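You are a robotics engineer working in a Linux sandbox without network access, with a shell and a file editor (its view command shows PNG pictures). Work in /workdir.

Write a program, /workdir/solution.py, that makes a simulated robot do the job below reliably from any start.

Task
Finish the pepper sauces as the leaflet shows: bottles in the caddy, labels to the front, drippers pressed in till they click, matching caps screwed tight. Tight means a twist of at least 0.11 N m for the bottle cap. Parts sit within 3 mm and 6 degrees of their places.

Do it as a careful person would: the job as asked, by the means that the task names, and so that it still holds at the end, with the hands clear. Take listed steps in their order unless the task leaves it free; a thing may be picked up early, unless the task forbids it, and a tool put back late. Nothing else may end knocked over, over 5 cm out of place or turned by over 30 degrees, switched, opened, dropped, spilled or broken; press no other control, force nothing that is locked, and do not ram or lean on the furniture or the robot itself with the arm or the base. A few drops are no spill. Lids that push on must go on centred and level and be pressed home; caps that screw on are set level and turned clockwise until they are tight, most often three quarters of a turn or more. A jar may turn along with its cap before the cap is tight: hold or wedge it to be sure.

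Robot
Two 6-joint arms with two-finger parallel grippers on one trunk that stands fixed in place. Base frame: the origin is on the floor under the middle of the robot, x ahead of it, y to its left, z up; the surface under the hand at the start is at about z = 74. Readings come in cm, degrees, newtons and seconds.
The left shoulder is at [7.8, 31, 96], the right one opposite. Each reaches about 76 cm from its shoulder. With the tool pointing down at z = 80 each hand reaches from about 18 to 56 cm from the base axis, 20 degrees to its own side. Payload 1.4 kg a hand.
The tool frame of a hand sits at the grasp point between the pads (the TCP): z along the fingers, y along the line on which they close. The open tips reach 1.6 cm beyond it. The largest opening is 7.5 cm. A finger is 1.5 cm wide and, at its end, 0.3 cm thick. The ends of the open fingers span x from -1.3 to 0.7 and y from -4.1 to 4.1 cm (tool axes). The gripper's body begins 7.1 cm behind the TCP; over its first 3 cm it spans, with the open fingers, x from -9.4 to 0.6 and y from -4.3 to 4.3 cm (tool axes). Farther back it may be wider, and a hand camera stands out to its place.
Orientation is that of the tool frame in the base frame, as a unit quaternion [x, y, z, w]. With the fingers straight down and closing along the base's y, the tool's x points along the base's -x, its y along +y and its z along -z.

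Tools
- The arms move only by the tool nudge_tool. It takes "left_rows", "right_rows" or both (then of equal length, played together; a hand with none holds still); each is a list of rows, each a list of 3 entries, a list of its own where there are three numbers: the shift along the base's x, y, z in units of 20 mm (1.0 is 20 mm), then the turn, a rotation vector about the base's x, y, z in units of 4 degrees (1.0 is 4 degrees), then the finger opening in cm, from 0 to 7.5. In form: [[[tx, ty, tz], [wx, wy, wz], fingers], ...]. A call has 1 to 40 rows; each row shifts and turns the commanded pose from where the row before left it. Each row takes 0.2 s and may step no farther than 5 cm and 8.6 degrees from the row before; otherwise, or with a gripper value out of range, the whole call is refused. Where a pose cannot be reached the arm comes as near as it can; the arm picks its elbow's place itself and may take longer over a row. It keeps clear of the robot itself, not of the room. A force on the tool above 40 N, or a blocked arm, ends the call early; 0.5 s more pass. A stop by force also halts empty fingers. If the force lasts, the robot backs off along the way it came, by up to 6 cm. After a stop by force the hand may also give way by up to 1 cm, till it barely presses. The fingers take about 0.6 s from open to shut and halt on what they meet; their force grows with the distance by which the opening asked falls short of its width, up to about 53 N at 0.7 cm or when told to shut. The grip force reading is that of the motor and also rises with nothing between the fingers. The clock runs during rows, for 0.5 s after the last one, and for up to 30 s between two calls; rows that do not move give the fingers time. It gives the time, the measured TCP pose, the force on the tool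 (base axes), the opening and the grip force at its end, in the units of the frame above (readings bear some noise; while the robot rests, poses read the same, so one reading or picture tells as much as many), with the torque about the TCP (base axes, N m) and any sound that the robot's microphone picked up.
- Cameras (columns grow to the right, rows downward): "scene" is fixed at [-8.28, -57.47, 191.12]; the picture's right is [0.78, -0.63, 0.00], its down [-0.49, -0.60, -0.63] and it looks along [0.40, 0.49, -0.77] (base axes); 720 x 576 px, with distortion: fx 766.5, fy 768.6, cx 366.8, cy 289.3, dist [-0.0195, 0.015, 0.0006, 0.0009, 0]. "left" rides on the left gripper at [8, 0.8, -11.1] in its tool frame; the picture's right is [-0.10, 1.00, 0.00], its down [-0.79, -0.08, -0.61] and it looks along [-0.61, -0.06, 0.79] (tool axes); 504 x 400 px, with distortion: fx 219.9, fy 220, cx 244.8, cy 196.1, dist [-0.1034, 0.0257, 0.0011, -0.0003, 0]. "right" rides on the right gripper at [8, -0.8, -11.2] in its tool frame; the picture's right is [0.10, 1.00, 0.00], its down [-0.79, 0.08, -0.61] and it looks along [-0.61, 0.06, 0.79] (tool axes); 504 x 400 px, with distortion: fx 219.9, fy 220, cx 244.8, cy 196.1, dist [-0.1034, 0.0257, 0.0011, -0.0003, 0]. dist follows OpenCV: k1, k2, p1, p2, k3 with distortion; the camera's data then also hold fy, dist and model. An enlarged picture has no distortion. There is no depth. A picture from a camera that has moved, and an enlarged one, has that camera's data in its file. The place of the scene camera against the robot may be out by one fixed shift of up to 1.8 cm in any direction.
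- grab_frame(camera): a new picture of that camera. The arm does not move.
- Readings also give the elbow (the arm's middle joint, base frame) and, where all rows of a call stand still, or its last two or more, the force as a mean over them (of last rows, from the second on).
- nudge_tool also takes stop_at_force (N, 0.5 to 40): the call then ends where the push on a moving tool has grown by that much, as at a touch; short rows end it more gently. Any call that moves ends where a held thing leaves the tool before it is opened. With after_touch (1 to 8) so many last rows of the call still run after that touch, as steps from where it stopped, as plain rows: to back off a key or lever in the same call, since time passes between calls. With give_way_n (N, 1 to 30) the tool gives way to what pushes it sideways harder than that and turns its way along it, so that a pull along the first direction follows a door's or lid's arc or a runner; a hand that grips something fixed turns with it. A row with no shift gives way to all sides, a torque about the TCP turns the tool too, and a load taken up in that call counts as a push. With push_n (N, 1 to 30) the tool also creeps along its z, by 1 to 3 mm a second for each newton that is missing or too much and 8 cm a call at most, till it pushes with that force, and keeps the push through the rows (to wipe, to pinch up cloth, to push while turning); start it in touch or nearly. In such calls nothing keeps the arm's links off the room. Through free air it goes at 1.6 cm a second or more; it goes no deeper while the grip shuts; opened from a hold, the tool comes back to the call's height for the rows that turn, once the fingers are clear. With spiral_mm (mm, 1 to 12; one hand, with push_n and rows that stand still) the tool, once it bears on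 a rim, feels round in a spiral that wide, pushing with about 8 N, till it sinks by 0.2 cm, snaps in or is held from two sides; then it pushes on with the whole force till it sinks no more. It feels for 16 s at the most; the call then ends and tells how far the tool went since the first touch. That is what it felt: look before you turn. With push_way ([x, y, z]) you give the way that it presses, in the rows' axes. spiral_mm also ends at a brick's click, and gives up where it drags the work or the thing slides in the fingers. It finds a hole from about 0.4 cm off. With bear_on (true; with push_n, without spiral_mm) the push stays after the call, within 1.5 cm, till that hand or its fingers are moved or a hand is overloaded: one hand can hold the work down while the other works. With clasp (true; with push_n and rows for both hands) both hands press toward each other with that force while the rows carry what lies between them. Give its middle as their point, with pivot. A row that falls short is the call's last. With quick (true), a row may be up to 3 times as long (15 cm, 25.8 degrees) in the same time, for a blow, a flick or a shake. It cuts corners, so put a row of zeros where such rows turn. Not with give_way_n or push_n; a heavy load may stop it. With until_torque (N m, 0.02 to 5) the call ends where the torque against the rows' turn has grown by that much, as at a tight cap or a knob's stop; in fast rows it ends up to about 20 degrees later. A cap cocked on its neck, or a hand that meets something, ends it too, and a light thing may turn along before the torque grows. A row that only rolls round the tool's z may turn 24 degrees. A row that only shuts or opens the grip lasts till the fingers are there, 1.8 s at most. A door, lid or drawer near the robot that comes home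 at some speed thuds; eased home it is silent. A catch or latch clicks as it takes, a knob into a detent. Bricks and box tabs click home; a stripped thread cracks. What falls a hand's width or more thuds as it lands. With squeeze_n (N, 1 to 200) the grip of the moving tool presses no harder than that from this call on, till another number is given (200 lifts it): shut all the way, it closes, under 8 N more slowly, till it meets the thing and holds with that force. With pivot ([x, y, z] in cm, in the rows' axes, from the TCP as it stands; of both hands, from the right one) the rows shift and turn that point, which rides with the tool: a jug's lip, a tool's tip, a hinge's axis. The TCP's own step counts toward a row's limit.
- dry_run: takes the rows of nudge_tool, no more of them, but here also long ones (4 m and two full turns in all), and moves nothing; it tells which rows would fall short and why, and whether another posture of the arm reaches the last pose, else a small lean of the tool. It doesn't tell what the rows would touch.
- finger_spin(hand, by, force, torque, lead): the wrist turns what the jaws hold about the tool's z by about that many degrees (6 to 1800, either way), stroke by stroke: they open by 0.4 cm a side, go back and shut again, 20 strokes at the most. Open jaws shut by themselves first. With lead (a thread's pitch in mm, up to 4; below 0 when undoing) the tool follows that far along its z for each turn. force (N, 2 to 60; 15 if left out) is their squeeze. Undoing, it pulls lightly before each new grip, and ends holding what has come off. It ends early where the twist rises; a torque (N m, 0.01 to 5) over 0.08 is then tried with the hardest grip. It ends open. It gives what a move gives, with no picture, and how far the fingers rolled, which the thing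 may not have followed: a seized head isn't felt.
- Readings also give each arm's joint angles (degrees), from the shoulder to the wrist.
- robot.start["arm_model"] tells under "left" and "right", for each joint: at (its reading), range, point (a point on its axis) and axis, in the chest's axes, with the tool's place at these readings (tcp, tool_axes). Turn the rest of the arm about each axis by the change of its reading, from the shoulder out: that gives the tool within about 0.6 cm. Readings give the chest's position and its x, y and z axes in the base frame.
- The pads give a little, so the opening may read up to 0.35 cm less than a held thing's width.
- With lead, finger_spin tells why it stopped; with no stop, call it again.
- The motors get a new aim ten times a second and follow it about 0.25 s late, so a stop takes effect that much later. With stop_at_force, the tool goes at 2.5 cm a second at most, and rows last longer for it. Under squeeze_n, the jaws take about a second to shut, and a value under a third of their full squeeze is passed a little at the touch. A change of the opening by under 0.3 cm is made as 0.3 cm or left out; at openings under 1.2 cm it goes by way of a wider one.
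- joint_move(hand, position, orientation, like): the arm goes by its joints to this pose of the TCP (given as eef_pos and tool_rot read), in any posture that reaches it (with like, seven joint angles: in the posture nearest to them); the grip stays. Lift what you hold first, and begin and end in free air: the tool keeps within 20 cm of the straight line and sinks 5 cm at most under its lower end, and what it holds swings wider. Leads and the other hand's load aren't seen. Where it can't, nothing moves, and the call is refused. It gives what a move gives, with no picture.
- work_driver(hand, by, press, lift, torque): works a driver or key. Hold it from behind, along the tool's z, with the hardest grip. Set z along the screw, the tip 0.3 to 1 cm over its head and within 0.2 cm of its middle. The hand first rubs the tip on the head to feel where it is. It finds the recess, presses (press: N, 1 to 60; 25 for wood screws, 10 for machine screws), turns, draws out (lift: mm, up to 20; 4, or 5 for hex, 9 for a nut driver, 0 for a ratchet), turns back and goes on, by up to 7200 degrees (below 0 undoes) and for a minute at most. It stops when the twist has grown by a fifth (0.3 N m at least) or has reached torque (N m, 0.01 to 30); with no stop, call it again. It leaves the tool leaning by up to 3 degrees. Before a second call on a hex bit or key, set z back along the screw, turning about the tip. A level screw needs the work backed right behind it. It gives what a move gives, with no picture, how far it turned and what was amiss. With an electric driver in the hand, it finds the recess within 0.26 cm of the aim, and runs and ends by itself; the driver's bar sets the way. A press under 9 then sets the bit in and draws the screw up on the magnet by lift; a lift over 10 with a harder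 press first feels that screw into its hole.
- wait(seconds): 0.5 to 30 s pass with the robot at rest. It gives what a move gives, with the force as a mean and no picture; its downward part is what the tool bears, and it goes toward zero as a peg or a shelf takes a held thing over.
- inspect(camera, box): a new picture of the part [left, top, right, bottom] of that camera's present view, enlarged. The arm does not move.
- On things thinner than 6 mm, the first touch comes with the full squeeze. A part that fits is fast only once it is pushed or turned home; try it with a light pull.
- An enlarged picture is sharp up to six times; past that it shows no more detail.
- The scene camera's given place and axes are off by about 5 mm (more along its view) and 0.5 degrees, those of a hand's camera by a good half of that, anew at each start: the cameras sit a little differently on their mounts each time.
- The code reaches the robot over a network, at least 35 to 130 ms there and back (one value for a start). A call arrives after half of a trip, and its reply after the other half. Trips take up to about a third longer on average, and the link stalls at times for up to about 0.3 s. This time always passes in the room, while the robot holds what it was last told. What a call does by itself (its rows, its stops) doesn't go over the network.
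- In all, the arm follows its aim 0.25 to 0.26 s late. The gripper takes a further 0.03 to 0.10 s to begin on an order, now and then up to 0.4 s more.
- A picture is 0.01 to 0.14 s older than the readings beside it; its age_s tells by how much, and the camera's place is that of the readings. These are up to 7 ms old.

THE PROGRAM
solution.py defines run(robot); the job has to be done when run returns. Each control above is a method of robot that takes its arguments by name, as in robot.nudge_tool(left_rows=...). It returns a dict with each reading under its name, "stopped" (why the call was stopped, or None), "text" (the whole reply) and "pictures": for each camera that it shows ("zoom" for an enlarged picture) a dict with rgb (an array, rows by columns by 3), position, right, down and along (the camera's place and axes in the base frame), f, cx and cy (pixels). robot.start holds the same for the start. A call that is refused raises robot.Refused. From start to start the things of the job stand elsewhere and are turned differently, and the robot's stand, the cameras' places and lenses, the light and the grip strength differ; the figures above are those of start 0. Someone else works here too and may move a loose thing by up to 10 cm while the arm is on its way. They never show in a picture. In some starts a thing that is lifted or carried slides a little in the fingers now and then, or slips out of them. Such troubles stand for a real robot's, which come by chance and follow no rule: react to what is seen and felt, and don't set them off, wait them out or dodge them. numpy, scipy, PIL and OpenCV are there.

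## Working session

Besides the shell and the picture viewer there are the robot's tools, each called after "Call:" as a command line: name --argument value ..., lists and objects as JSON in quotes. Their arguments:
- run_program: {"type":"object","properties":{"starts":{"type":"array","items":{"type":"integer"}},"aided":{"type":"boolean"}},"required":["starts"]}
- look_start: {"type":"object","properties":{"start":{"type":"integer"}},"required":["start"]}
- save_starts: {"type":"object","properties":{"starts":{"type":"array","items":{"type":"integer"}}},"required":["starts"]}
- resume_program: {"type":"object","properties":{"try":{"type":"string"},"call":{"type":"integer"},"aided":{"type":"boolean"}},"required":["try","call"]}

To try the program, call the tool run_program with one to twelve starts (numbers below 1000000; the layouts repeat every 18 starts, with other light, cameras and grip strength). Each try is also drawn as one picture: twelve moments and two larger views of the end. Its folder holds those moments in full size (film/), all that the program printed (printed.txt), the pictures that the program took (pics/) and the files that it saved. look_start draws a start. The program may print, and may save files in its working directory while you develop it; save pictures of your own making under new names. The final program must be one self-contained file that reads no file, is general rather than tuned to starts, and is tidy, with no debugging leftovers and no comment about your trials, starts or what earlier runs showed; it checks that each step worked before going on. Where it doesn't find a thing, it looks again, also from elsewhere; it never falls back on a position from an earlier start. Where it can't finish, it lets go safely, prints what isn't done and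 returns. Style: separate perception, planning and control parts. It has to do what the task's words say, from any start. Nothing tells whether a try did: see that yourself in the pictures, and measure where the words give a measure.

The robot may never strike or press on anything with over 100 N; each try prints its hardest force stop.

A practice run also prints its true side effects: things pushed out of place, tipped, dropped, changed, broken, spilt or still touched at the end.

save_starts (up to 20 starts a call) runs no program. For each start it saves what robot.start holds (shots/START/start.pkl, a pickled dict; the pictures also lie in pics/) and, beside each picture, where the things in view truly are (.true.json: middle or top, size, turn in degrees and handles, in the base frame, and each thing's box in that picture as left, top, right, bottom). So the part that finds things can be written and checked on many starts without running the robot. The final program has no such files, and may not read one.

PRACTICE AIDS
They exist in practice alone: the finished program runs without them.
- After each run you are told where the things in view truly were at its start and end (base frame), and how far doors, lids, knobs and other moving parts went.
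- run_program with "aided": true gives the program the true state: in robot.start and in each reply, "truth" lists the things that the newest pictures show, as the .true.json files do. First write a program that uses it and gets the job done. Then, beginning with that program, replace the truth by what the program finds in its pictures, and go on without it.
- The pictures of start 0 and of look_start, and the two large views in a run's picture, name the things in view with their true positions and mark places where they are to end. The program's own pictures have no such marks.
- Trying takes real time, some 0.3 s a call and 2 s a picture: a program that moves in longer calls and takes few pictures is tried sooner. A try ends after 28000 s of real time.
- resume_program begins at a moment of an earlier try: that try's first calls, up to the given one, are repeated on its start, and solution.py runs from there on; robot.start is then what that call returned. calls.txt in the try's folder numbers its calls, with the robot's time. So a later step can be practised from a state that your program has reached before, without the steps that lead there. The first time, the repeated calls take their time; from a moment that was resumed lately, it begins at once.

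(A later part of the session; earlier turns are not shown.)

```bash
cd /workdir/dev; cat src/e_looking.py src/c_tasks.py
```

```text
STANDS = (((27, 30, 102), 0, 6), ((30, 14, 102), 0, 18), ((30, 30, 102), 0, 28), ((36, 20, 104), -25, 25),
          ((26, 8, 102), 30, 15), ((32, 32, 104), 20, 20))      # for the left hand: place, heading and tilt


class Crew:
    """Both arms with their cameras. One arm works at a time, while the other is parked."""

    def __init__(self, robot):
        self.arms = [Arm(robot, "left"), Arm(robot, "right")]
        self.scene = Scene()
        self.space = Space(self.scene, self.arms)
        self.planner = Planner(self.scene, self.space, self.arms)

    # ---- getting about ----

    def park(self, arm):
        if norm(place_of(arm.pose - arm.parking)) > 3:
            self.travel(arm, arm.parking)

    def travel(self, arm, target):
        path = self.space.way(arm, target)
        if path is None:
            raise Trouble(f"the {arm.side} arm has no clear way")
        arm.follow(path)

    def move(self, arm, target):
        self.park(self.arms[arm is self.arms[0]])
        self.travel(arm, target)

    # ---- measuring ----

    def measure(self, arm, thing, reaches, guess=None, yaws=(-20, 0, 20)):
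        """Fit a loose thing round where it is believed to be, reaching farther while the fit is poor.
        Tells whether it is there."""
        scene, guess, found = self.scene, thing.pose if guess is None else guess, []
        for rider in scene.things:
            if rider.seated and rider.base is thing:
                rider.local = rider.seat

        def examine(frame, reach):
            view = arm.view(apply(frame, thing.shape.corners), reach + 1)
            return scene.examine(view, thing, frame, reach, yaws if thing.period and reach > 2 else (0,), arm.lean_doubt), view

        for reach in reaches:
            fit, view = examine(guess, reach)
            if reach > 2 and fit.score > 0.45 and not (reach < 5 and fit.sure):
                fit, view = examine(fit.frame, 0.6)
            found.append((fit, view))
            if fit.sure:
                break
        fit, view = max(found, key=lambda one: one[0].merit() - 0.01 * apart(one[0].frame, guess))
        frame = fit.frame
        if not (fit.sure or fit.score > 0.55 and fit.share > 0.55 and fit.count > 30) or tilt_of(frame) > 12:
            return False
        if (not thing.known or apart(frame, guess) > 5) and (fit.share < 0.68 or not scene.stands_free(view, thing, frame)):
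            return False
        stayed = thing.known and apart(frame, thing.pose) < 3.5
        if thing.shape is BOTTLE and not (stayed and abs(wrap(yaw_of(frame) - yaw_of(thing.pose))) < 25):
            thing.faces[:] = 0
        place = place_of(upright(place_of(thing.pose if stayed else frame)))
        thing.put(levelled(arm.learn(fit, place, thing.doubt if stayed else 99), thing.shape.middle))
        thing.doubt = 0.3 + 0.03 * norm(place - arm.pose[:3, 3]) + np.sqrt(arm.doubt[3, 3])
        view.frame = arm.pose @ arm.mount
        if thing.period and thing is not scene.rest:
            scene.read_faces(view, thing)
        return True

    def close_up(self, arm, thing, view=None):
        """Refine the pose of a thing that is held, or close before the hand. Tells whether it is there."""
        view = view or arm.view(apply(thing.pose, thing.shape.corners), 1)
        fit = self.scene.track_held(view, thing, arm.pose) if thing.carrier is arm else self.scene.track_standing(view, thing)
        if fit.share < 0.45:
            return False
        thing.put(fit.frame, thing.carrier)
        return True

    # ---- searching ----

    def scan(self, arm, before=None):
        """Look for the missing things in a wide view from where the hand is."""
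        view = arm.view()
        for thing in self.scene.missing():
            view.frame = arm.pose @ arm.mount
            for seed in seeds(view, thing, [other for other in self.scene.things if other.known]):
                if before is not None:
                    seed = seed @ spun(yaw_of(before) - thing.period / 2)
                if self.measure(arm, thing, [5 if thing.period < 180 else 8], seed, range(0, thing.period, 15)):
                    break

    def search(self, before=None):
        """Look from one stand after another till nothing is missing."""
        scene = self.scene
        for stands in (STANDS[:3], STANDS[3:]):
            for arm in self.arms:
                for place, heading, tilt in stands:
                    if scene.missing():
                        self.move(arm, hand_pose(np.multiply(place, [1, arm.outward, 1]), heading * arm.outward, tilt))
                        self.calibrate(arm)
                        self.scan(arm, before)
        if scene.missing():
            raise Trouble("not found: " + ", ".join(thing.name for thing in scene.missing()))
        self.space.fence()

    def calibrate(self, arm):
        if not arm.calibrated and arm.width > 7:
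            arm.calibrate()

    def look(self, arm, thing, radius=0.6):
        """Measure a loose thing. If it is not where it was, the step has to start over."""
        before = thing.pose
        if not self.measure(arm, thing, [reach for reach in (0.6, 3, 11) if reach >= radius]):
            raise Moved(thing)
        if apart(before, thing.pose) > 4.5:
            self.space.fence()
            raise Trouble(f"the {thing.name} has been moved")

    def find_again(self, thing):
        before, faces = thing.pose, thing.faces.copy()
        thing.forget()
        self.scan(min(self.arms, key=lambda arm: apart(arm.pose, before)), before)
        self.search(before)
        if thing is self.scene.caddy:
            thing.faces = faces

    def visit(self, thing, faces=False, tried=()):
        """Look at a thing from a good point of view; gives the arm that did."""
        views = [(*self.planner.vantage(arm, thing, faces, tried), arm) for arm in self.arms]
        cost, tool, arm = min(views, key=lambda view: view[0] + apart(view[2].pose, thing.pose) / 20)
        if not np.isfinite(cost):
            raise Trouble(f"no view of the {thing.name}")
        if arm.load is None:
            arm.opening = OPEN
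        self.move(arm, tool)
        self.calibrate(arm)
        self.look(arm, thing.base, 3)
        return arm

    def read_front(self, thing):
        """Look at a bottle or at the caddy from further sides till it is clear which is its front."""
        tried = []
        while thing.front is None:
            if len(tried) == 6:
                thing.faces[:] = 0
                raise Trouble(f"the front of the {thing.name} cannot be made out")
            arm = self.visit(thing, True, tried)
            tried.append(place_of(arm.pose @ arm.mount))

    def survey(self):
        """Find all the parts and the table's near edge."""
        scene = self.scene
        for arm in self.arms:
            self.travel(arm, arm.parking)
        for arm in self.arms:
            self.calibrate(arm)
        self.search()
        for thing in (*scene.bottles.values(), scene.rest, *scene.caps.values(), scene.caddy):
            arm = self.visit(thing)
        nearest = min(apply(thing.pose, thing.shape.foot)[:, 0].min() for thing in scene.loose())
        self.move(arm, hand_pose([30, 10 * arm.outward, 102], 0, 10))
        scene.near_edge = table_edge(arm.view(), nearest - 1)
        self.space.taken = self.space.taken[:0]
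        self.space.fence()
        self.read_front(scene.caddy)


class Grip:
    """The ways to take a kind of thing: hand poses in its frame, by tilt and by heading.

    They bring the tool's point `pad` to the thing's `point`. `stops` are how far back along the
    fingers the hand halts to look on its way in.
    """

    def __init__(self, point, headings, tilts, ease, opening, squeeze, width, stops, pad=(0, 0, 0), rise=0.0):
        tilt, heading = np.meshgrid(np.array(tilts, float), np.array(headings, float), indexing="ij")
        place = np.multiply.outer(rise * np.sin(np.radians(tilt)), UP) + point
        self.poses = hand_pose(place, heading, tilt) @ pose(-np.array(pad, float))
        self.point, self.awkward = np.array(point, float), ((tilt - ease[0]) / ease[1]) ** 2
        self.opening, self.squeeze, self.width, self.stops = opening, squeeze, width, stops


SQUARE, ROUND = range(0, 360, 90), range(0, 360, 15)
GRIPS = {
    BOTTLE: Grip((0, 0, 6.8), SQUARE, (7, 15, 25, 35, 45), (15, 18), 6.6, 30, 3.97, (9, 4.5, 1.5)),
    CAP: Grip((0, 0, 2.3), ROUND, (0, 10, 20, 30, 40), (5, 22), 5.2, 25, 2.87, (7, 3.5, 0)),
    DRIPPER: Grip((0, 0, 0.55), ROUND, (0, 6, 12, 18, 24, 30), (0, 12), 3.6, 30, 1.85, (6, 2.5, 0.6, 0), (0.05, 0, 1.2), 0.58),
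}
WALL_GRIPS = [Grip((side * POCKET_PITCH / 2, 0, 3.7), (90, 270), (10, 20, 28, 36), (20, 25), 5.5, 25, 3.36, (9, 5, 2.5), (-0.3, 0, 0))
              for side in (-1, 1)]
HOVER = 4.0         # how far above its seat a held thing is first brought
SIGHTS = np.array([(0, 0, 15), (0, 0, 24), (3, 12, 20), (3, -12, 20), (3, 20, 24), (3, -20, 24)], float)

# Two fingertips against a side of the caddy, too low to tip it, steer it along a gentle arc. A push is given
# by the way that the fingers face, the slant of the motion from that, and the turn for each cm.
PUSHES = np.vstack([grid((90, 270), range(-24, 25, 8), np.arange(-3.5, 4, 0.5)), grid((0, 180), (-8, 0, 8), [0])])
ARCS = np.stack([np.linalg.matrix_power(pose(about_z(PUSHES[:, 0] + PUSHES[:, 1])[..., 0], about_z(PUSHES[:, 2])), length)
                 for length in range(24)], 1)
STANDOFF = pose([-2, 0, -6])    # from where the fingers come in to push


def least(costs):
    """The index of the least of the costs, or None if they are all infinite."""
    return np.unravel_index(np.argmin(costs), costs.shape) if np.isfinite(costs).any() else None


class Planner:
    """Chooses grasps, places and points of view."""

    def __init__(self, scene, space, arms):
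        self.scene, self.space, self.arms = scene, space, arms
        self.failed = []        # grasps that did not come off

    def vantage(self, arm, thing, faces=False, tried=()):
        """The cost and the hand pose of a good view of a thing, or of those of its faces that are still in doubt."""
        middle = apply(thing.pose, thing.shape.middle)
        twist, tilt, sight = grid(range(-120, 121, 30), (0, 15, 30, 45), range(len(SIGHTS))).T
        sights = SIGHTS[sight.astype(int)] * (1.2 if thing.shape.radius > 7 else 1)
        tools = hand_pose(middle, arm.kinematics.radial(middle) + twist, tilt) @ pose(-sights)
        eyes = place_of(tools @ arm.mount)
        cost = norm(sights, axis=1) / 10 + np.abs(twist) / 120 + np.abs(tilt - 15) / 30
        sight_lines = np.linspace(middle, eyes, 30)
        for shape, frame in self.scene.around(thing, thing.pose)[len(self.scene.riders(thing)):]:
            cost += 3 * (shape.depth(apply(inv(frame), sight_lines)) > -1.5).any(0)
        for eye in tried:
            cost += 4 * (norm(eyes - eye, axis=1) < 7)
        for side in np.flatnonzero(faces & (thing.faces > -0.5)):
            facing = (eyes - middle) @ self.scene.face_points(thing, side)[1] / norm(eyes - middle, axis=1)
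            cost -= 6 * np.clip((facing - 0.2) / 0.15, 0, 1)
        cost += self.space.cost(arm, tools, OPEN, arm.load)
        cost += 5 * (tools[:, 2, 3] < TABLE + 14)
        return cost.min(), tools[cost.argmin()]

    def remoteness(self, thing):
        return min(arm.kinematics.distance(place_of(thing.pose)) for arm in self.arms)

    def approach_cost(self, arm, thing, grip, tools):
        """What it costs to bring the open fingers in to each of some grasps."""
        stops = np.stack([tools @ pose([0, 0, -back]) for back in {0, *grip.stops}])
        costs = self.space.cost(arm, stops, grip.opening, ignore=(thing, thing.carrier))
        again = sum(4 * (apart(tools, tool) < 2) * (norm(turn_of(tools @ inv(tool)), axis=-1) < 20) for tool in self.failed)
        return costs.max(0) + costs.mean(0) + again

    def pick_cost(self, arm, thing, grip):
        tools = thing.pose @ grip.poses
        lifted = self.space.cost(arm, shifted(tools, 2 * UP), grip.opening, ignore=(thing, thing.carrier))
        return self.approach_cost(arm, thing, grip, tools) + lifted + grip.awkward

    def place_cost(self, arm, thing, tools, holder=None):
        stops = np.stack([tools, shifted(tools, HOVER * UP), tools @ pose([0, 0, -3])])
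        return self.space.cost(arm, stops, GRIPS[thing.shape].width + 1.4, ignore=(thing, holder)).sum(0)

    def onward_cost(self, arm, thing, holder, seat):
        """For each grasp, what it costs to set the thing in its seat."""
        cost = self.place_cost(arm, thing, holder.pose @ seat @ GRIPS[thing.shape].poses, holder)
        return cost if thing.period else cost.min(1, keepdims=True)

    def grasp(self, thing, holder, seat):
        """The arm and the grasp that take a thing to its seat, or else to a stopover, with their cost."""
        grip, choices = GRIPS[thing.shape], []
        for arm in self.arms:
            cost = self.pick_cost(arm, thing, grip)
            if np.isfinite(cost).any():
                cost = cost + np.minimum(self.onward_cost(arm, thing, holder, seat), np.inf if thing.shape is DRIPPER else 12)
            if np.isfinite(cost).any():
                choices.append((cost.min(), arm, grip.poses[least(cost)]))
        return min(choices, key=lambda choice: choice[0], default=None)

    def seating(self, arm, holder, seat):
        """The seat of a held thing, turned to suit the arm if the thing is round; None if the arm cannot serve it."""
        thing = arm.load
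        seats = seat @ spun(np.array([0] if thing.period else ROUND))
        cost = self.place_cost(arm, thing, holder.pose @ seats @ inv(thing.local), holder)
        if cost.min() > 12:
            return None
        return seats[np.argmin(cost + np.abs(arm.kinematics.twist(holder.pose @ seats @ inv(thing.local))) / 90)]

    def free_spots(self, arm, shape, near, count):
        """Poses on open table within the stretch that the parts take up, the nearest first."""
        low, high = self.space.taken.min(0), self.space.taken.max(0)
        spots = upright(grid(np.arange(self.scene.near_edge + 5, high[0], 3), np.arange(low[1], high[1], 3)))
        reach = np.min([arm.kinematics.distance(place_of(spots)) for arm in self.arms], 0)
        awkward = apart(spots, near) / 10 + np.maximum(np.abs(reach - 34) - 6, 0) + 2 * np.maximum(7 - self.scene.gap(shape, spots), 0)
        awkward += np.maximum(arm.kinematics.distance(place_of(spots)) - 44, 0)
        return spots[np.argsort(awkward)[:count]]

    def stopover(self, arm, holder=None, seat=None):
        """Where to set a held thing down, so that it can be taken anew for its seat."""
        thing, grip = arm.load, GRIPS[arm.load.shape]
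        spots = self.free_spots(arm, thing.shape, thing.pose if holder is None else holder.pose @ seat, 14)
        frames = shifted(spots[:, None] @ spun(np.arange(0, 360, 20)), -thing.shape.corners[:, 2].min() * UP)
        cost = self.place_cost(arm, thing, frames @ inv(thing.local)) + np.arange(len(spots))[:, None] / 10
        if holder is not None:
            onward = [np.full(cost.shape, 20.0)]
            for other in self.arms:
                ahead = self.onward_cost(other, thing, holder, seat) + grip.awkward
                for index in np.argsort(ahead.ravel())[:3]:
                    tools = frames @ grip.poses.reshape(-1, 4, 4)[index]
                    onward.append(ahead.ravel()[index] + self.approach_cost(other, thing, grip, tools))
            cost = cost + np.min(onward, 0)
        return None if least(cost) is None else frames[least(cost)]

    def strain(self, frames):
        """How far the pockets of a caddy at each of some poses lie beyond the easy reach of the arms:
        of the nearer one, of the one on the drippers' side, and of the other."""
        pockets = apply(frames, grid([-POCKET_PITCH, 0, POCKET_PITCH], [0], [0]))
        main, other = (arm.kinematics.distance(pockets)
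                       for arm in sorted(self.arms, key=lambda arm: arm.kinematics.distance(place_of(self.scene.rest.pose))))
        beyond = np.stack([(np.minimum(main, other) - 42) / 4, (main - 45) / 4, (other - 52) / 6, (28 - main) / 3])
        return (np.maximum(beyond, 0) ** 2).sum(0).max(-1)

    def caddy_spots(self):
        """Poses to which the caddy can slide, to be worked on with ease, and from which it can be pushed back; the best first."""
        scene, caddy = self.scene, self.scene.caddy
        moves = grid(np.arange(-21, 7, 1.5), np.arange(-18, 19, 1.5), range(-70, 71, 10))
        spots = shifted(caddy.pose @ spun(moves[:, 2]), moves * [1, 1, 0])
        astray = misfit(spots, caddy.pose) > 0.65
        cost = self.strain(spots) + np.abs(moves) @ [0.06, 0.06, 0.03] + 1.5 * moves.any(1) + 2 * astray
        cost += 0.5 * np.maximum(5 - scene.gap(CADDY, spots, [caddy]), 0)
        cost += 10 * moves.any(1) * np.maximum(scene.near_edge + 1.5 - apply(spots, CADDY.foot)[..., 0].min(1), 0)
        parts = [thing for thing in scene.things if thing is not scene.rest]
        for index in np.argsort(cost):
            if self.is_clear(glide(caddy.pose, spots[index], np.linspace(0, 1, 16)), [caddy]):
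                if not astray[index] or self.shove(shifted(spots[index], [-1.5, 0, 0]), caddy.pose, 0.45, parts):
                    yield spots[index]

    def is_clear(self, path, ignore):
        gaps = self.scene.gap(CADDY, path, ignore)
        return gaps.min() > min(2.0, gaps[0] - 0.3)

    def escort_cost(self, arm, tools, opening, path, ignore):
        """For each of some hand poses on the caddy, what it costs to come in to it, go along a path with the caddy and leave."""
        along = path[np.linspace(0, len(path) - 1, 4).astype(int), None] @ tools.reshape(-1, 4, 4)
        stops = np.stack([*along, *(along[[0, -1]] @ STANDOFF)])
        return self.space.cost(arm, stops, opening, ignore=ignore).sum(0).reshape(tools.shape[:-2])

    def slide_grip(self, target):
        """The arm, the grip and the grasp with which to slide the empty caddy to a pose; or None."""
        caddy, choices = self.scene.caddy, []
        for arm, grip in itertools.product(self.arms, WALL_GRIPS):
            cost = grip.awkward + self.approach_cost(arm, caddy, grip, caddy.pose @ grip.poses)
            cost = cost + self.escort_cost(arm, grip.poses, grip.opening, glide(caddy.pose, target, np.linspace(0, 1, 4)), [caddy])
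            if least(cost) is not None:
                choices.append((cost.min(), arm, grip, grip.poses[least(cost)]))
        return min(choices, key=lambda choice: choice[0])[1:] if choices else None

    def shove(self, start, goal, tolerance, ignore):
        """The push that takes the caddy from one pose to within a misfit of another: the arm, its opening,
        the hand's pose on the caddy, and the caddy's motion; or None."""
        left = misfit(start @ ARCS, goal)
        cost = np.where(left < tolerance, left + apart(start @ ARCS, goal) / 10 + np.abs(PUSHES[:, 1:2]) / 150, np.inf)
        for way in np.argsort(cost.min(1))[:min(np.isfinite(cost).any(1).sum(), 12)]:
            side, motion = PUSHES[way, 0], ARCS[way, :max(cost[way].argmin(), 1) + 1]
            depth, opening = (CADDY.foot[:, 1].max(), 7.0) if side % 180 else (CADDY.foot[:, 0].max(), 5.0)
            feet = apply(start @ motion, CADDY.foot)[..., 0].min(1)
            if self.is_clear(start @ motion, ignore) and feet.min() > min(self.scene.near_edge + 1, feet[0] - 0.2):
                tools = spun(side) @ hand_pose([-depth, 0, 2.3], 0, np.array([41, 46, 51])) @ pose([0.35, 0, -FINGERTIP])
                costs = np.array([self.escort_cost(arm, tools, opening, start @ motion, ignore) for arm in self.arms])
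                if least(costs) is not None:
                    return self.arms[least(costs)[0]], opening, tools[least(costs)[1]], motion
        return None

    def stroke(self, cap):
        """The arm, its tilt, and the headings along an easy clockwise stroke on a cap; or None."""
        point, choices = apply(cap.pose, GRIPS[CAP].point), []
        for arm, tilt in itertools.product(self.arms, (0, 10, 20, 30)):
            headings = arm.kinematics.radial(point) + np.arange(96, -97, -12)
            tools = hand_pose(point, headings, tilt)
            stops = np.stack([tools, shifted(tools, UP / 2), hand_pose(point, headings, tilt + 15) @ pose([0, 0, -6])])
            cost = self.space.cost(arm, stops, GRIPS[CAP].opening, ignore=(cap.carrier, *self.scene.riders(cap.carrier)))
            for first, last in itertools.combinations(range(len(headings)), 2):
                if 4 <= last - first <= 11:
                    effort = cost[:2, first:last + 1].max() + cost[2, (first + last) // 2] / 2 + 30 / (last - first) + tilt / 10
                    choices.append((effort + abs(first + last - 16) / 20 + arm.kinematics.distance(point) / 20,
                                    arm, tilt, np.arange(headings[first], headings[last] - 1, -4)))
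        best = min(choices, key=lambda choice: choice[0])
        return best[1:] if np.isfinite(best[0]) else None
```

```bash
cd /workdir/dev; cat src/b_perception.py
```

```text
# ======================================================================================
# Perception: colour masks, coarse matching and edge fitting of the known shapes
# ======================================================================================

USUAL_WOOD = np.array([0.15, 0.26, 5.12])


def chroma(rgb):
    """Log red over green, log green over blue, and log brightness."""
    log = np.log(cv2.GaussianBlur(rgb, (0, 0), 0.8).astype(np.float32) + 8)
    return np.dstack([log[..., 0] - log[..., 1], log[..., 1] - log[..., 2], log.mean(2)])


def camera_pose(picture):
    axes = np.array([picture["right"], picture["down"], picture["along"]]).T
    return pose(picture["position"], Rotation.from_matrix(axes).as_matrix())


class View:
    """A picture without distortion and the pose of its camera. Colours count from the table's wood."""

    def __init__(self, picture, frame, wood=USUAL_WOOD):
        self.rgb, self.frame = np.ascontiguousarray(picture["rgb"]), frame
        self.f, self.centre = float(picture["f"]), np.array([picture["cx"], picture["cy"]], float)
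        self.size = np.array(self.rgb.shape[1::-1])
        self.blind = np.zeros(self.rgb.shape[:2], np.uint8)
        if "dist" in picture:
            lens = np.array([[self.f, 0, self.centre[0]], [0, self.f, self.centre[1]], [0, 0, 1]])
            raw = lens.copy()
            raw[1, 1] = picture.get("fy", self.f)
            self.rgb = cv2.undistort(self.rgb, raw, np.asarray(picture["dist"], float), None, lens)
        self.log = np.log(self.rgb.astype(np.float32) + 20)
        self.tint = chroma(self.rgb) - np.asarray(wood, np.float32)

    @property
    def eye(self):
        return self.frame[:3, 3]

    def project(self, points):
        local = (np.asarray(points) - self.eye) @ self.frame[:3, :3]
        return self.f * local[..., :2] / np.maximum(local[..., 2:], 0.5) + self.centre

    def ray(self, pixels):
        flat = (np.asarray(pixels, float) - self.centre) / self.f
        return np.concatenate([flat, np.ones(flat.shape[:-1] + (1,))], -1) @ self.frame[:3, :3].T

    def on_level(self, pixels, z):
        ray = self.ray(pixels)
        return self.eye + ray * (z - self.eye[2]) / np.minimum(ray[..., 2:], -1e-3)

    def lookup(self, image, points):
        """The image's values at points in space, and which of the points are in open view."""
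        pixels = np.rint(self.project(points)).astype(int)
        inside = ((pixels >= 3) & (pixels < self.size - 3)).all(-1)
        x, y = np.moveaxis(np.clip(pixels, 0, self.size - 1), -1, 0)
        return image[y, x], inside & (self.blind[y, x] == 0)

    def silhouette(self, shape, frame, glass=1):
        image = np.zeros(self.blind.shape, np.uint8)
        for loft in shape.solids:
            rings = np.clip(self.project(apply(frame, loft.rings)), -5000, 5000)
            for band in zip(rings[:-1], rings[1:]):
                hull = cv2.convexHull(np.rint(np.vstack(band)).astype(np.int32))
                cv2.fillConvexPoly(image, hull, glass if loft.glass else 1)
        return image

    def in_sight(self, points, others):
        """Which of the points are in open view, with none of the other things before them."""
        toward = (self.eye - points) / norm(self.eye - points, axis=1, keepdims=True)
        sight, seen = points[:, None] + toward[:, None] * np.linspace(0.3, 18, 36)[:, None], self.lookup(self.blind, points)[1]
        for shape, frame in others:
            seen &= ~(shape.depth(apply(inv(frame), sight)) > -0.1).any(1)
        return seen

    def hidden(self, shape, frame, others):
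        """Where the hand, or others of the things that stand nearer, hide a shape."""
        hidden, distance = self.blind > 0, norm(apply(frame, shape.middle) - self.eye)
        for other, other_frame in others:
            if norm(apply(other_frame, other.middle) - self.eye) < distance:
                hidden |= self.silhouette(other, other_frame) > 0
        return hidden

    def mask(self, colour):
        a, b, light = np.moveaxis(self.tint, 2, 0)
        if colour == "green":
            olive = (a < 0) & (b > 0.2) & ((b < 0.55) | (light < -0.6))
            return olive | (a < -0.19) & (b > -0.08) & (a < b - 0.3)
        if colour == "yellow":
            return (a > -0.15) & (a < 0.36) & (b > 0.28) & (b > 1.8 * a + 0.12) & ~self.mask("green")
        if colour == "red":
            return (a > 0.33) & (b < 0.9 * a - 0.27)
        if colour == "brown":
            return (a > 0.09) & (a < 0.55) & (b > 0.9 * a - 0.27) & (b < 1.2 * a + 0.07)
        if colour == "white":
            return (a < -0.03) & (a > -0.25) & (b < -0.07) & (light > -0.75)
        if colour == "wood":
            return (np.abs(a - 0.01) < 0.08) & (b > -0.1) & (b < 0.2) & (light > -0.9)
        return (a > -0.17) & (a < 0.08) & (b > -0.35) & (b < 0.15)      # paper, in any light


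def wood_colour(view):
    """The table's colour for this camera, from the stretch of it in front of the robot."""
    tint, seen = view.lookup(view.tint, grid(range(30, 60), range(-40, 40), [TABLE]))
    wood = tint[seen & (np.abs(tint[:, 0]) < 0.15) & (np.abs(tint[:, 1] - 0.03) < 0.16) & (tint[:, 2] > -0.8)]
    return USUAL_WOOD + (np.median(wood, 0) if len(wood) > 40 else 0)


def table_edge(view, nearest):
    """How near to the robot the picture shows unbroken table, going back from x = `nearest`."""
    wood = view.mask("wood") & (view.tint[..., 2] > -0.5)
    for x in np.arange(nearest, 12, -0.5):
        values, seen = view.lookup(wood, grid([x], range(-20, 21), [TABLE]))
        if seen.sum() < 12 or values[seen].mean() < 0.6:
            break
        nearest = x
    return nearest


def visible_edges(view, shape, frame, others, spacing=4.0):
    """Points along the shape's edges that nothing hides, with the edges' directions."""
    eye = apply(inv(frame), view.eye)
    starts, ends = shape.edges(eye)
    lengths = norm(view.project(apply(frame, ends)) - view.project(apply(frame, starts)), axis=1).clip(1e-6, 2000)
    run = np.r_[0, np.cumsum(lengths)]
    at = np.arange(spacing / 2, run[-1], spacing)
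    index = np.searchsorted(run, at) - 1
    along = (ends - starts)[index]
    points = starts[index] + along * ((at - run[index]) / lengths[index])[:, None]
    shown = view.lookup(view.blind, apply(frame, points))[1]
    points, along = points[shown], along[shown]
    toward = (eye - points) / norm(eye - points, axis=1, keepdims=True)
    sight = points[:, None] + toward[:, None] * np.r_[0, np.geomspace(0.1, 14, 30)][:, None]
    hidden = (shape.depth(sight) > 0.03).any(1)
    for other, other_frame in others:
        hidden |= (other.depth(apply(inv(other_frame) @ frame, sight)) > 0.03).any(1)
    return points[~hidden], along[~hidden] / norm(along[~hidden], axis=1, keepdims=True)


def edge_pixels(view, frame, points, along):
    """Where edge points lie in the picture, and the directions across their edges."""
    pixels = view.project(apply(frame, points))
    tangents = view.project(apply(frame, points + 0.01 * along)) - pixels
    return pixels, tangents[:, ::-1] * [1, -1] / (norm(tangents, axis=1, keepdims=True) + 1e-12)


def edge_strength(slope):
    """A change of colour counts for more than one of brightness, which a shadow also makes."""
    grey = slope.mean(-1, keepdims=True)
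    return np.sqrt(grey[..., 0] ** 2 + 3 * ((slope - grey) ** 2).sum(-1))


def profiles(image, pixels, normals, steps):
    """The image across each of the points, averaged a little way along the edge."""
    tangents = normals[:, ::-1] * [1, -1]
    taps = (pixels[:, None, None] + normals[:, None, None] * steps[:, None, None]
            + tangents[:, None, None] * np.arange(-2.0, 3.0)[:, None]).astype(np.float32).reshape(len(pixels), -1, 2)
    values = cv2.remap(np.float32(image), taps[..., 0], taps[..., 1], cv2.INTER_LINEAR, borderMode=cv2.BORDER_REPLICATE)
    return values.reshape(len(pixels), len(steps), 5, -1).mean(2)


def edge_peaks(view, pixels, normals, reach, mask=None, expected=None):
    """Offsets and strengths of the edges across each point: those of the picture, or those of a
    mask that run the same way round as the expected one's."""
    steps = np.arange(-reach - 3, reach + 4.0)
    slope = gaussian_filter1d(profiles(view.log if mask is None else mask, pixels, normals, steps),
                              1.0, 1, order=1, mode="nearest")
    if mask is None:
        strength = edge_strength(slope)
    else:
        sense = np.rint(np.diff(profiles(expected, pixels, normals, np.array([-2.5, 2.5]))[..., 0]))
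        strength = 0.25 * np.maximum(slope[..., 0] * sense, 0)
    before, here, after = strength[:, 2:-4], strength[:, 3:-3], strength[:, 4:-2]
    offsets = steps[3:-3] + 0.5 * (before - after) / np.minimum(before - 2 * here + after, -1e-6)
    return offsets, np.where((here > before) & (here >= after) & (here > 0.012), here, 0)


class Fit:
    """A fitted pose, with the share and the number of the edge points that the picture bears out."""

    def __init__(self, frame, share=0.0, count=0, spread=None):
        self.frame, self.share, self.count, self.score = frame, share, count, 0.0
        self.spread = np.full(6, 9.0) if spread is None else spread

    def merit(self):
        return self.share + self.score / 2

    @property
    def sure(self):
        return self.share > 0.78 and self.score > 0.45 and self.count > 30


def fit_edges(view, shape, guess, slack, others=(), mask=None, axes=np.eye(4)):
    """Move the shape till its edges lie on the picture's, and first on a mask's outline if one is given.
    `slack` is the doubt in the guess: three shifts along and three turns about the `axes`."""
    axes, rough, reaches = np.kron(np.eye(2), axes[:3, :3]), () if mask is None else (16, 8), (5, 3, 3)
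    prior = axes @ np.diag(np.r_[slack[:3], np.radians(slack[3:])] ** -2.0) @ axes.T
    frame = guess
    for stage, reach in enumerate((*rough, *reaches)):
        points, along = visible_edges(view, shape, frame, others)
        if len(points) < 10:
            return Fit(frame)
        pixels, normals = edge_pixels(view, frame, points, along)
        outline = (mask, view.silhouette(shape, frame, glass=0)) if stage < len(rough) else ()
        offsets, strengths = edge_peaks(view, pixels, normals, reach, *outline)
        for width in np.geomspace(0.6 * reach, max(0.25 * reach, 0.7), 4):
            world, middle = apply(frame, points), apply(frame, shape.middle)
            gaps = offsets - ((view.project(world) - pixels) * normals).sum(1, keepdims=True)
            votes = np.sqrt(np.minimum(strengths / 0.08, 1)) * np.exp(-0.5 * (gaps / width) ** 2)
            best = np.arange(len(points)), votes.argmax(1)
            gap, vote = gaps[best], votes[best]
            local = (world - view.eye) @ view.frame[:3, :3]
            pull = np.c_[normals, -(normals * local[:, :2]).sum(1) / local[:, 2]] * view.f / local[:, 2:]
            pull = pull @ view.frame[:3, :3].T
            jacobian = np.c_[pull, np.cross(world - middle, pull)]
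            weighted = jacobian.T * vote / (2 * width) ** 2
            back = np.r_[apply(guess, shape.middle) - middle, np.radians(turn_of(guess @ inv(frame)))]
            normal = weighted @ jacobian + prior
            step = np.linalg.solve(normal, weighted @ gap + prior @ back)
            rotation = turn(np.degrees(step[3:])) @ frame[:3, :3]
            frame = pose(middle + step[:3] - rotation @ shape.middle, rotation)
    good = (vote > 0.1) & (np.abs(gap) < 1.3)
    spread = np.sqrt(np.diag(inv(normal)))
    return Fit(frame, good.mean(), good.sum(), np.r_[spread[:3], np.degrees(spread[3:])])


def match_edges(view, shape, guess, radius, depth, others=()):
    """Try every place within `radius` across the view and `depth` along it, and give the one at
    which the shape's edges meet the most edges of the picture."""
    points, along = visible_edges(view, shape, guess, others)
    if len(points) < 10:
        return guess
    local, normals = apply(inv(view.frame) @ guess, points), edge_pixels(view, guess, points, along)[1]
    middle = np.median(local, 0)
    scale = min(1.0, 30 * middle[2] / view.f / max(radius, 0.9))
    image = cv2.GaussianBlur(cv2.resize(view.log, None, fx=scale, fy=scale, interpolation=cv2.INTER_AREA), (0, 0), 0.9)
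    down, right = np.gradient(image, axis=(0, 1))
    maps = [np.sqrt(np.minimum(edge_strength(right * np.cos(angle) + down * np.sin(angle)) / 0.08, 1))
            for angle in np.arange(8) * np.pi / 8]
    maps = np.array([np.pad(strength - cv2.GaussianBlur(strength, (0, 0), 3.0), 1) for strength in maps], np.float32)
    bins = np.rint(np.arctan2(normals[:, 1], normals[:, 0]) * 8 / np.pi).astype(int) % 8
    across, best = np.linspace(-radius, radius, 2 * int(radius * view.f * scale / middle[2]) + 3), (-np.inf,)
    for farther in np.linspace(-depth, depth, 2 * int(np.ceil(depth / 0.2)) + 1):
        shift = middle * farther / middle[2]
        moved = (local + shift)[:, None]
        pixels = view.f * (moved[..., :2] + across[:, None]) / np.maximum(moved[..., 2:], 0.5) + view.centre
        x, y = np.moveaxis(np.clip(np.rint((pixels + 0.5) * scale + 0.5).astype(int), 0, np.array(maps.shape[:0:-1]) - 1), -1, 0)
        score = maps[bins[:, None, None], y[:, :, None], x[:, None, :]].mean(0) - 0.02 * np.add.outer(across ** 2, across ** 2) / radius ** 2
        row, column = np.unravel_index(score.argmax(), score.shape)
        best = max(best, (score[row, column], *(shift + [across[column], across[row], 0])))
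    return shifted(guess, view.frame[:3, :3] @ best[1:])


def match_mask(view, shape, guess, mask, radius, others=()):
    """Slide the shape over its level, by up to `radius`, to where its silhouette best covers the
    mask and its surroundings do not. Gives the pose and a score from -1 to 1."""
    middle = apply(guess, shape.middle)
    per_cm = view.f / max(norm(middle - view.eye), 1.0)
    evidence, inside = np.where(view.hidden(shape, guess, others), 0, 2.0 * mask - 1), view.silhouette(shape, guess, glass=0)
    scale = min(1.0, 7.0 / per_cm * max(1.0, 3.0 / shape.radius))
    evidence, inside = (cv2.resize(image.astype(np.float32), None, fx=scale, fy=scale, interpolation=cv2.INTER_AREA)
                        for image in (evidence, inside))
    if inside.sum() < 6:
        return guess, -1.0
    band = 2 * max(2, int(0.25 * np.sqrt(inside.sum()) ** 0.85)) + 1
    around = cv2.dilate(inside, np.ones((band, band))) - inside
    kernel = 0.6 * inside / inside.sum() - 0.4 * around / max(around.sum(), 1)
    x, y, w, h = cv2.boundingRect((kernel != 0).astype(np.uint8))
    pad = int(radius * per_cm * scale) + 1
    window = cv2.copyMakeBorder(evidence, pad, pad, pad, pad, cv2.BORDER_CONSTANT)[y:y + h + 2 * pad, x:x + w + 2 * pad]
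    _, score, _, where = cv2.minMaxLoc(cv2.matchTemplate(window, kernel[y:y + h, x:x + w], cv2.TM_CCORR))
    moved = view.on_level(view.project(middle) + (np.array(where) - pad) / scale, middle[2])
    return shifted(guess, moved - middle), score


def match_pockets(view, guess, others):
    """Slide the caddy lengthwise to where its pockets cover the dark stretches of its top."""
    top = grid(np.arange(-14, 14, 0.1), (-1.5, 0, 1.5), [CADDY_TOP])
    light, seen = view.lookup(view.tint[..., 2], apply(guess, top))[0], view.in_sight(apply(guess, top), others)
    best = (0.5, guess)
    for shift in np.arange(-3, 3, 0.1):
        used, wood = seen & (np.abs(top[:, 0] - shift) < 11.5), np.abs(wrap(top[:, 0] - shift, POCKET_PITCH)) > 2.15
        if min((used & wood).sum(), (used & ~wood).sum()) > 45:
            best = max(best, (np.corrcoef(light[used], wood[used])[0, 1], guess @ pose([shift, 0, 0])), key=lambda match: match[0])
    return best[1]


def fingertip_rays(view, tips):
    """The directions in which the two open fingertips are seen, or None against a dark background."""
    rays = []
    for tip in view.project(tips):
        half = int(view.f * 0.06)
        left, top = np.rint(tip - half).astype(int)
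        light = view.tint[max(top, 0):top + 2 * half, max(left, 0):left + 2 * half, 2]
        if light.shape != (2 * half, 2 * half):
            return None
        dark, bright = np.percentile(light[-half // 2:], 8), np.median(light[:half])
        level = np.log((np.exp(dark) + np.exp(bright)) / 2)
        _, labels, stats, _ = cv2.connectedComponentsWithStats((light < min(level, dark + 0.6)).astype(np.uint8))
        finger = np.bincount(labels[-1], minlength=2)[1:].argmax() + 1
        if bright - dark < 0.7 or finger >= len(stats) or stats[finger, cv2.CC_STAT_TOP] < 3:
            return None
        rows, columns = np.nonzero(labels == finger)
        apex = rows <= rows.min() + view.f * 0.004
        if np.ptp(columns[apex]) > view.f * 0.025:
            return None
        rays.append(view.ray([left + columns[apex].mean(), top + rows.min() - 0.5]))
    return rays
```

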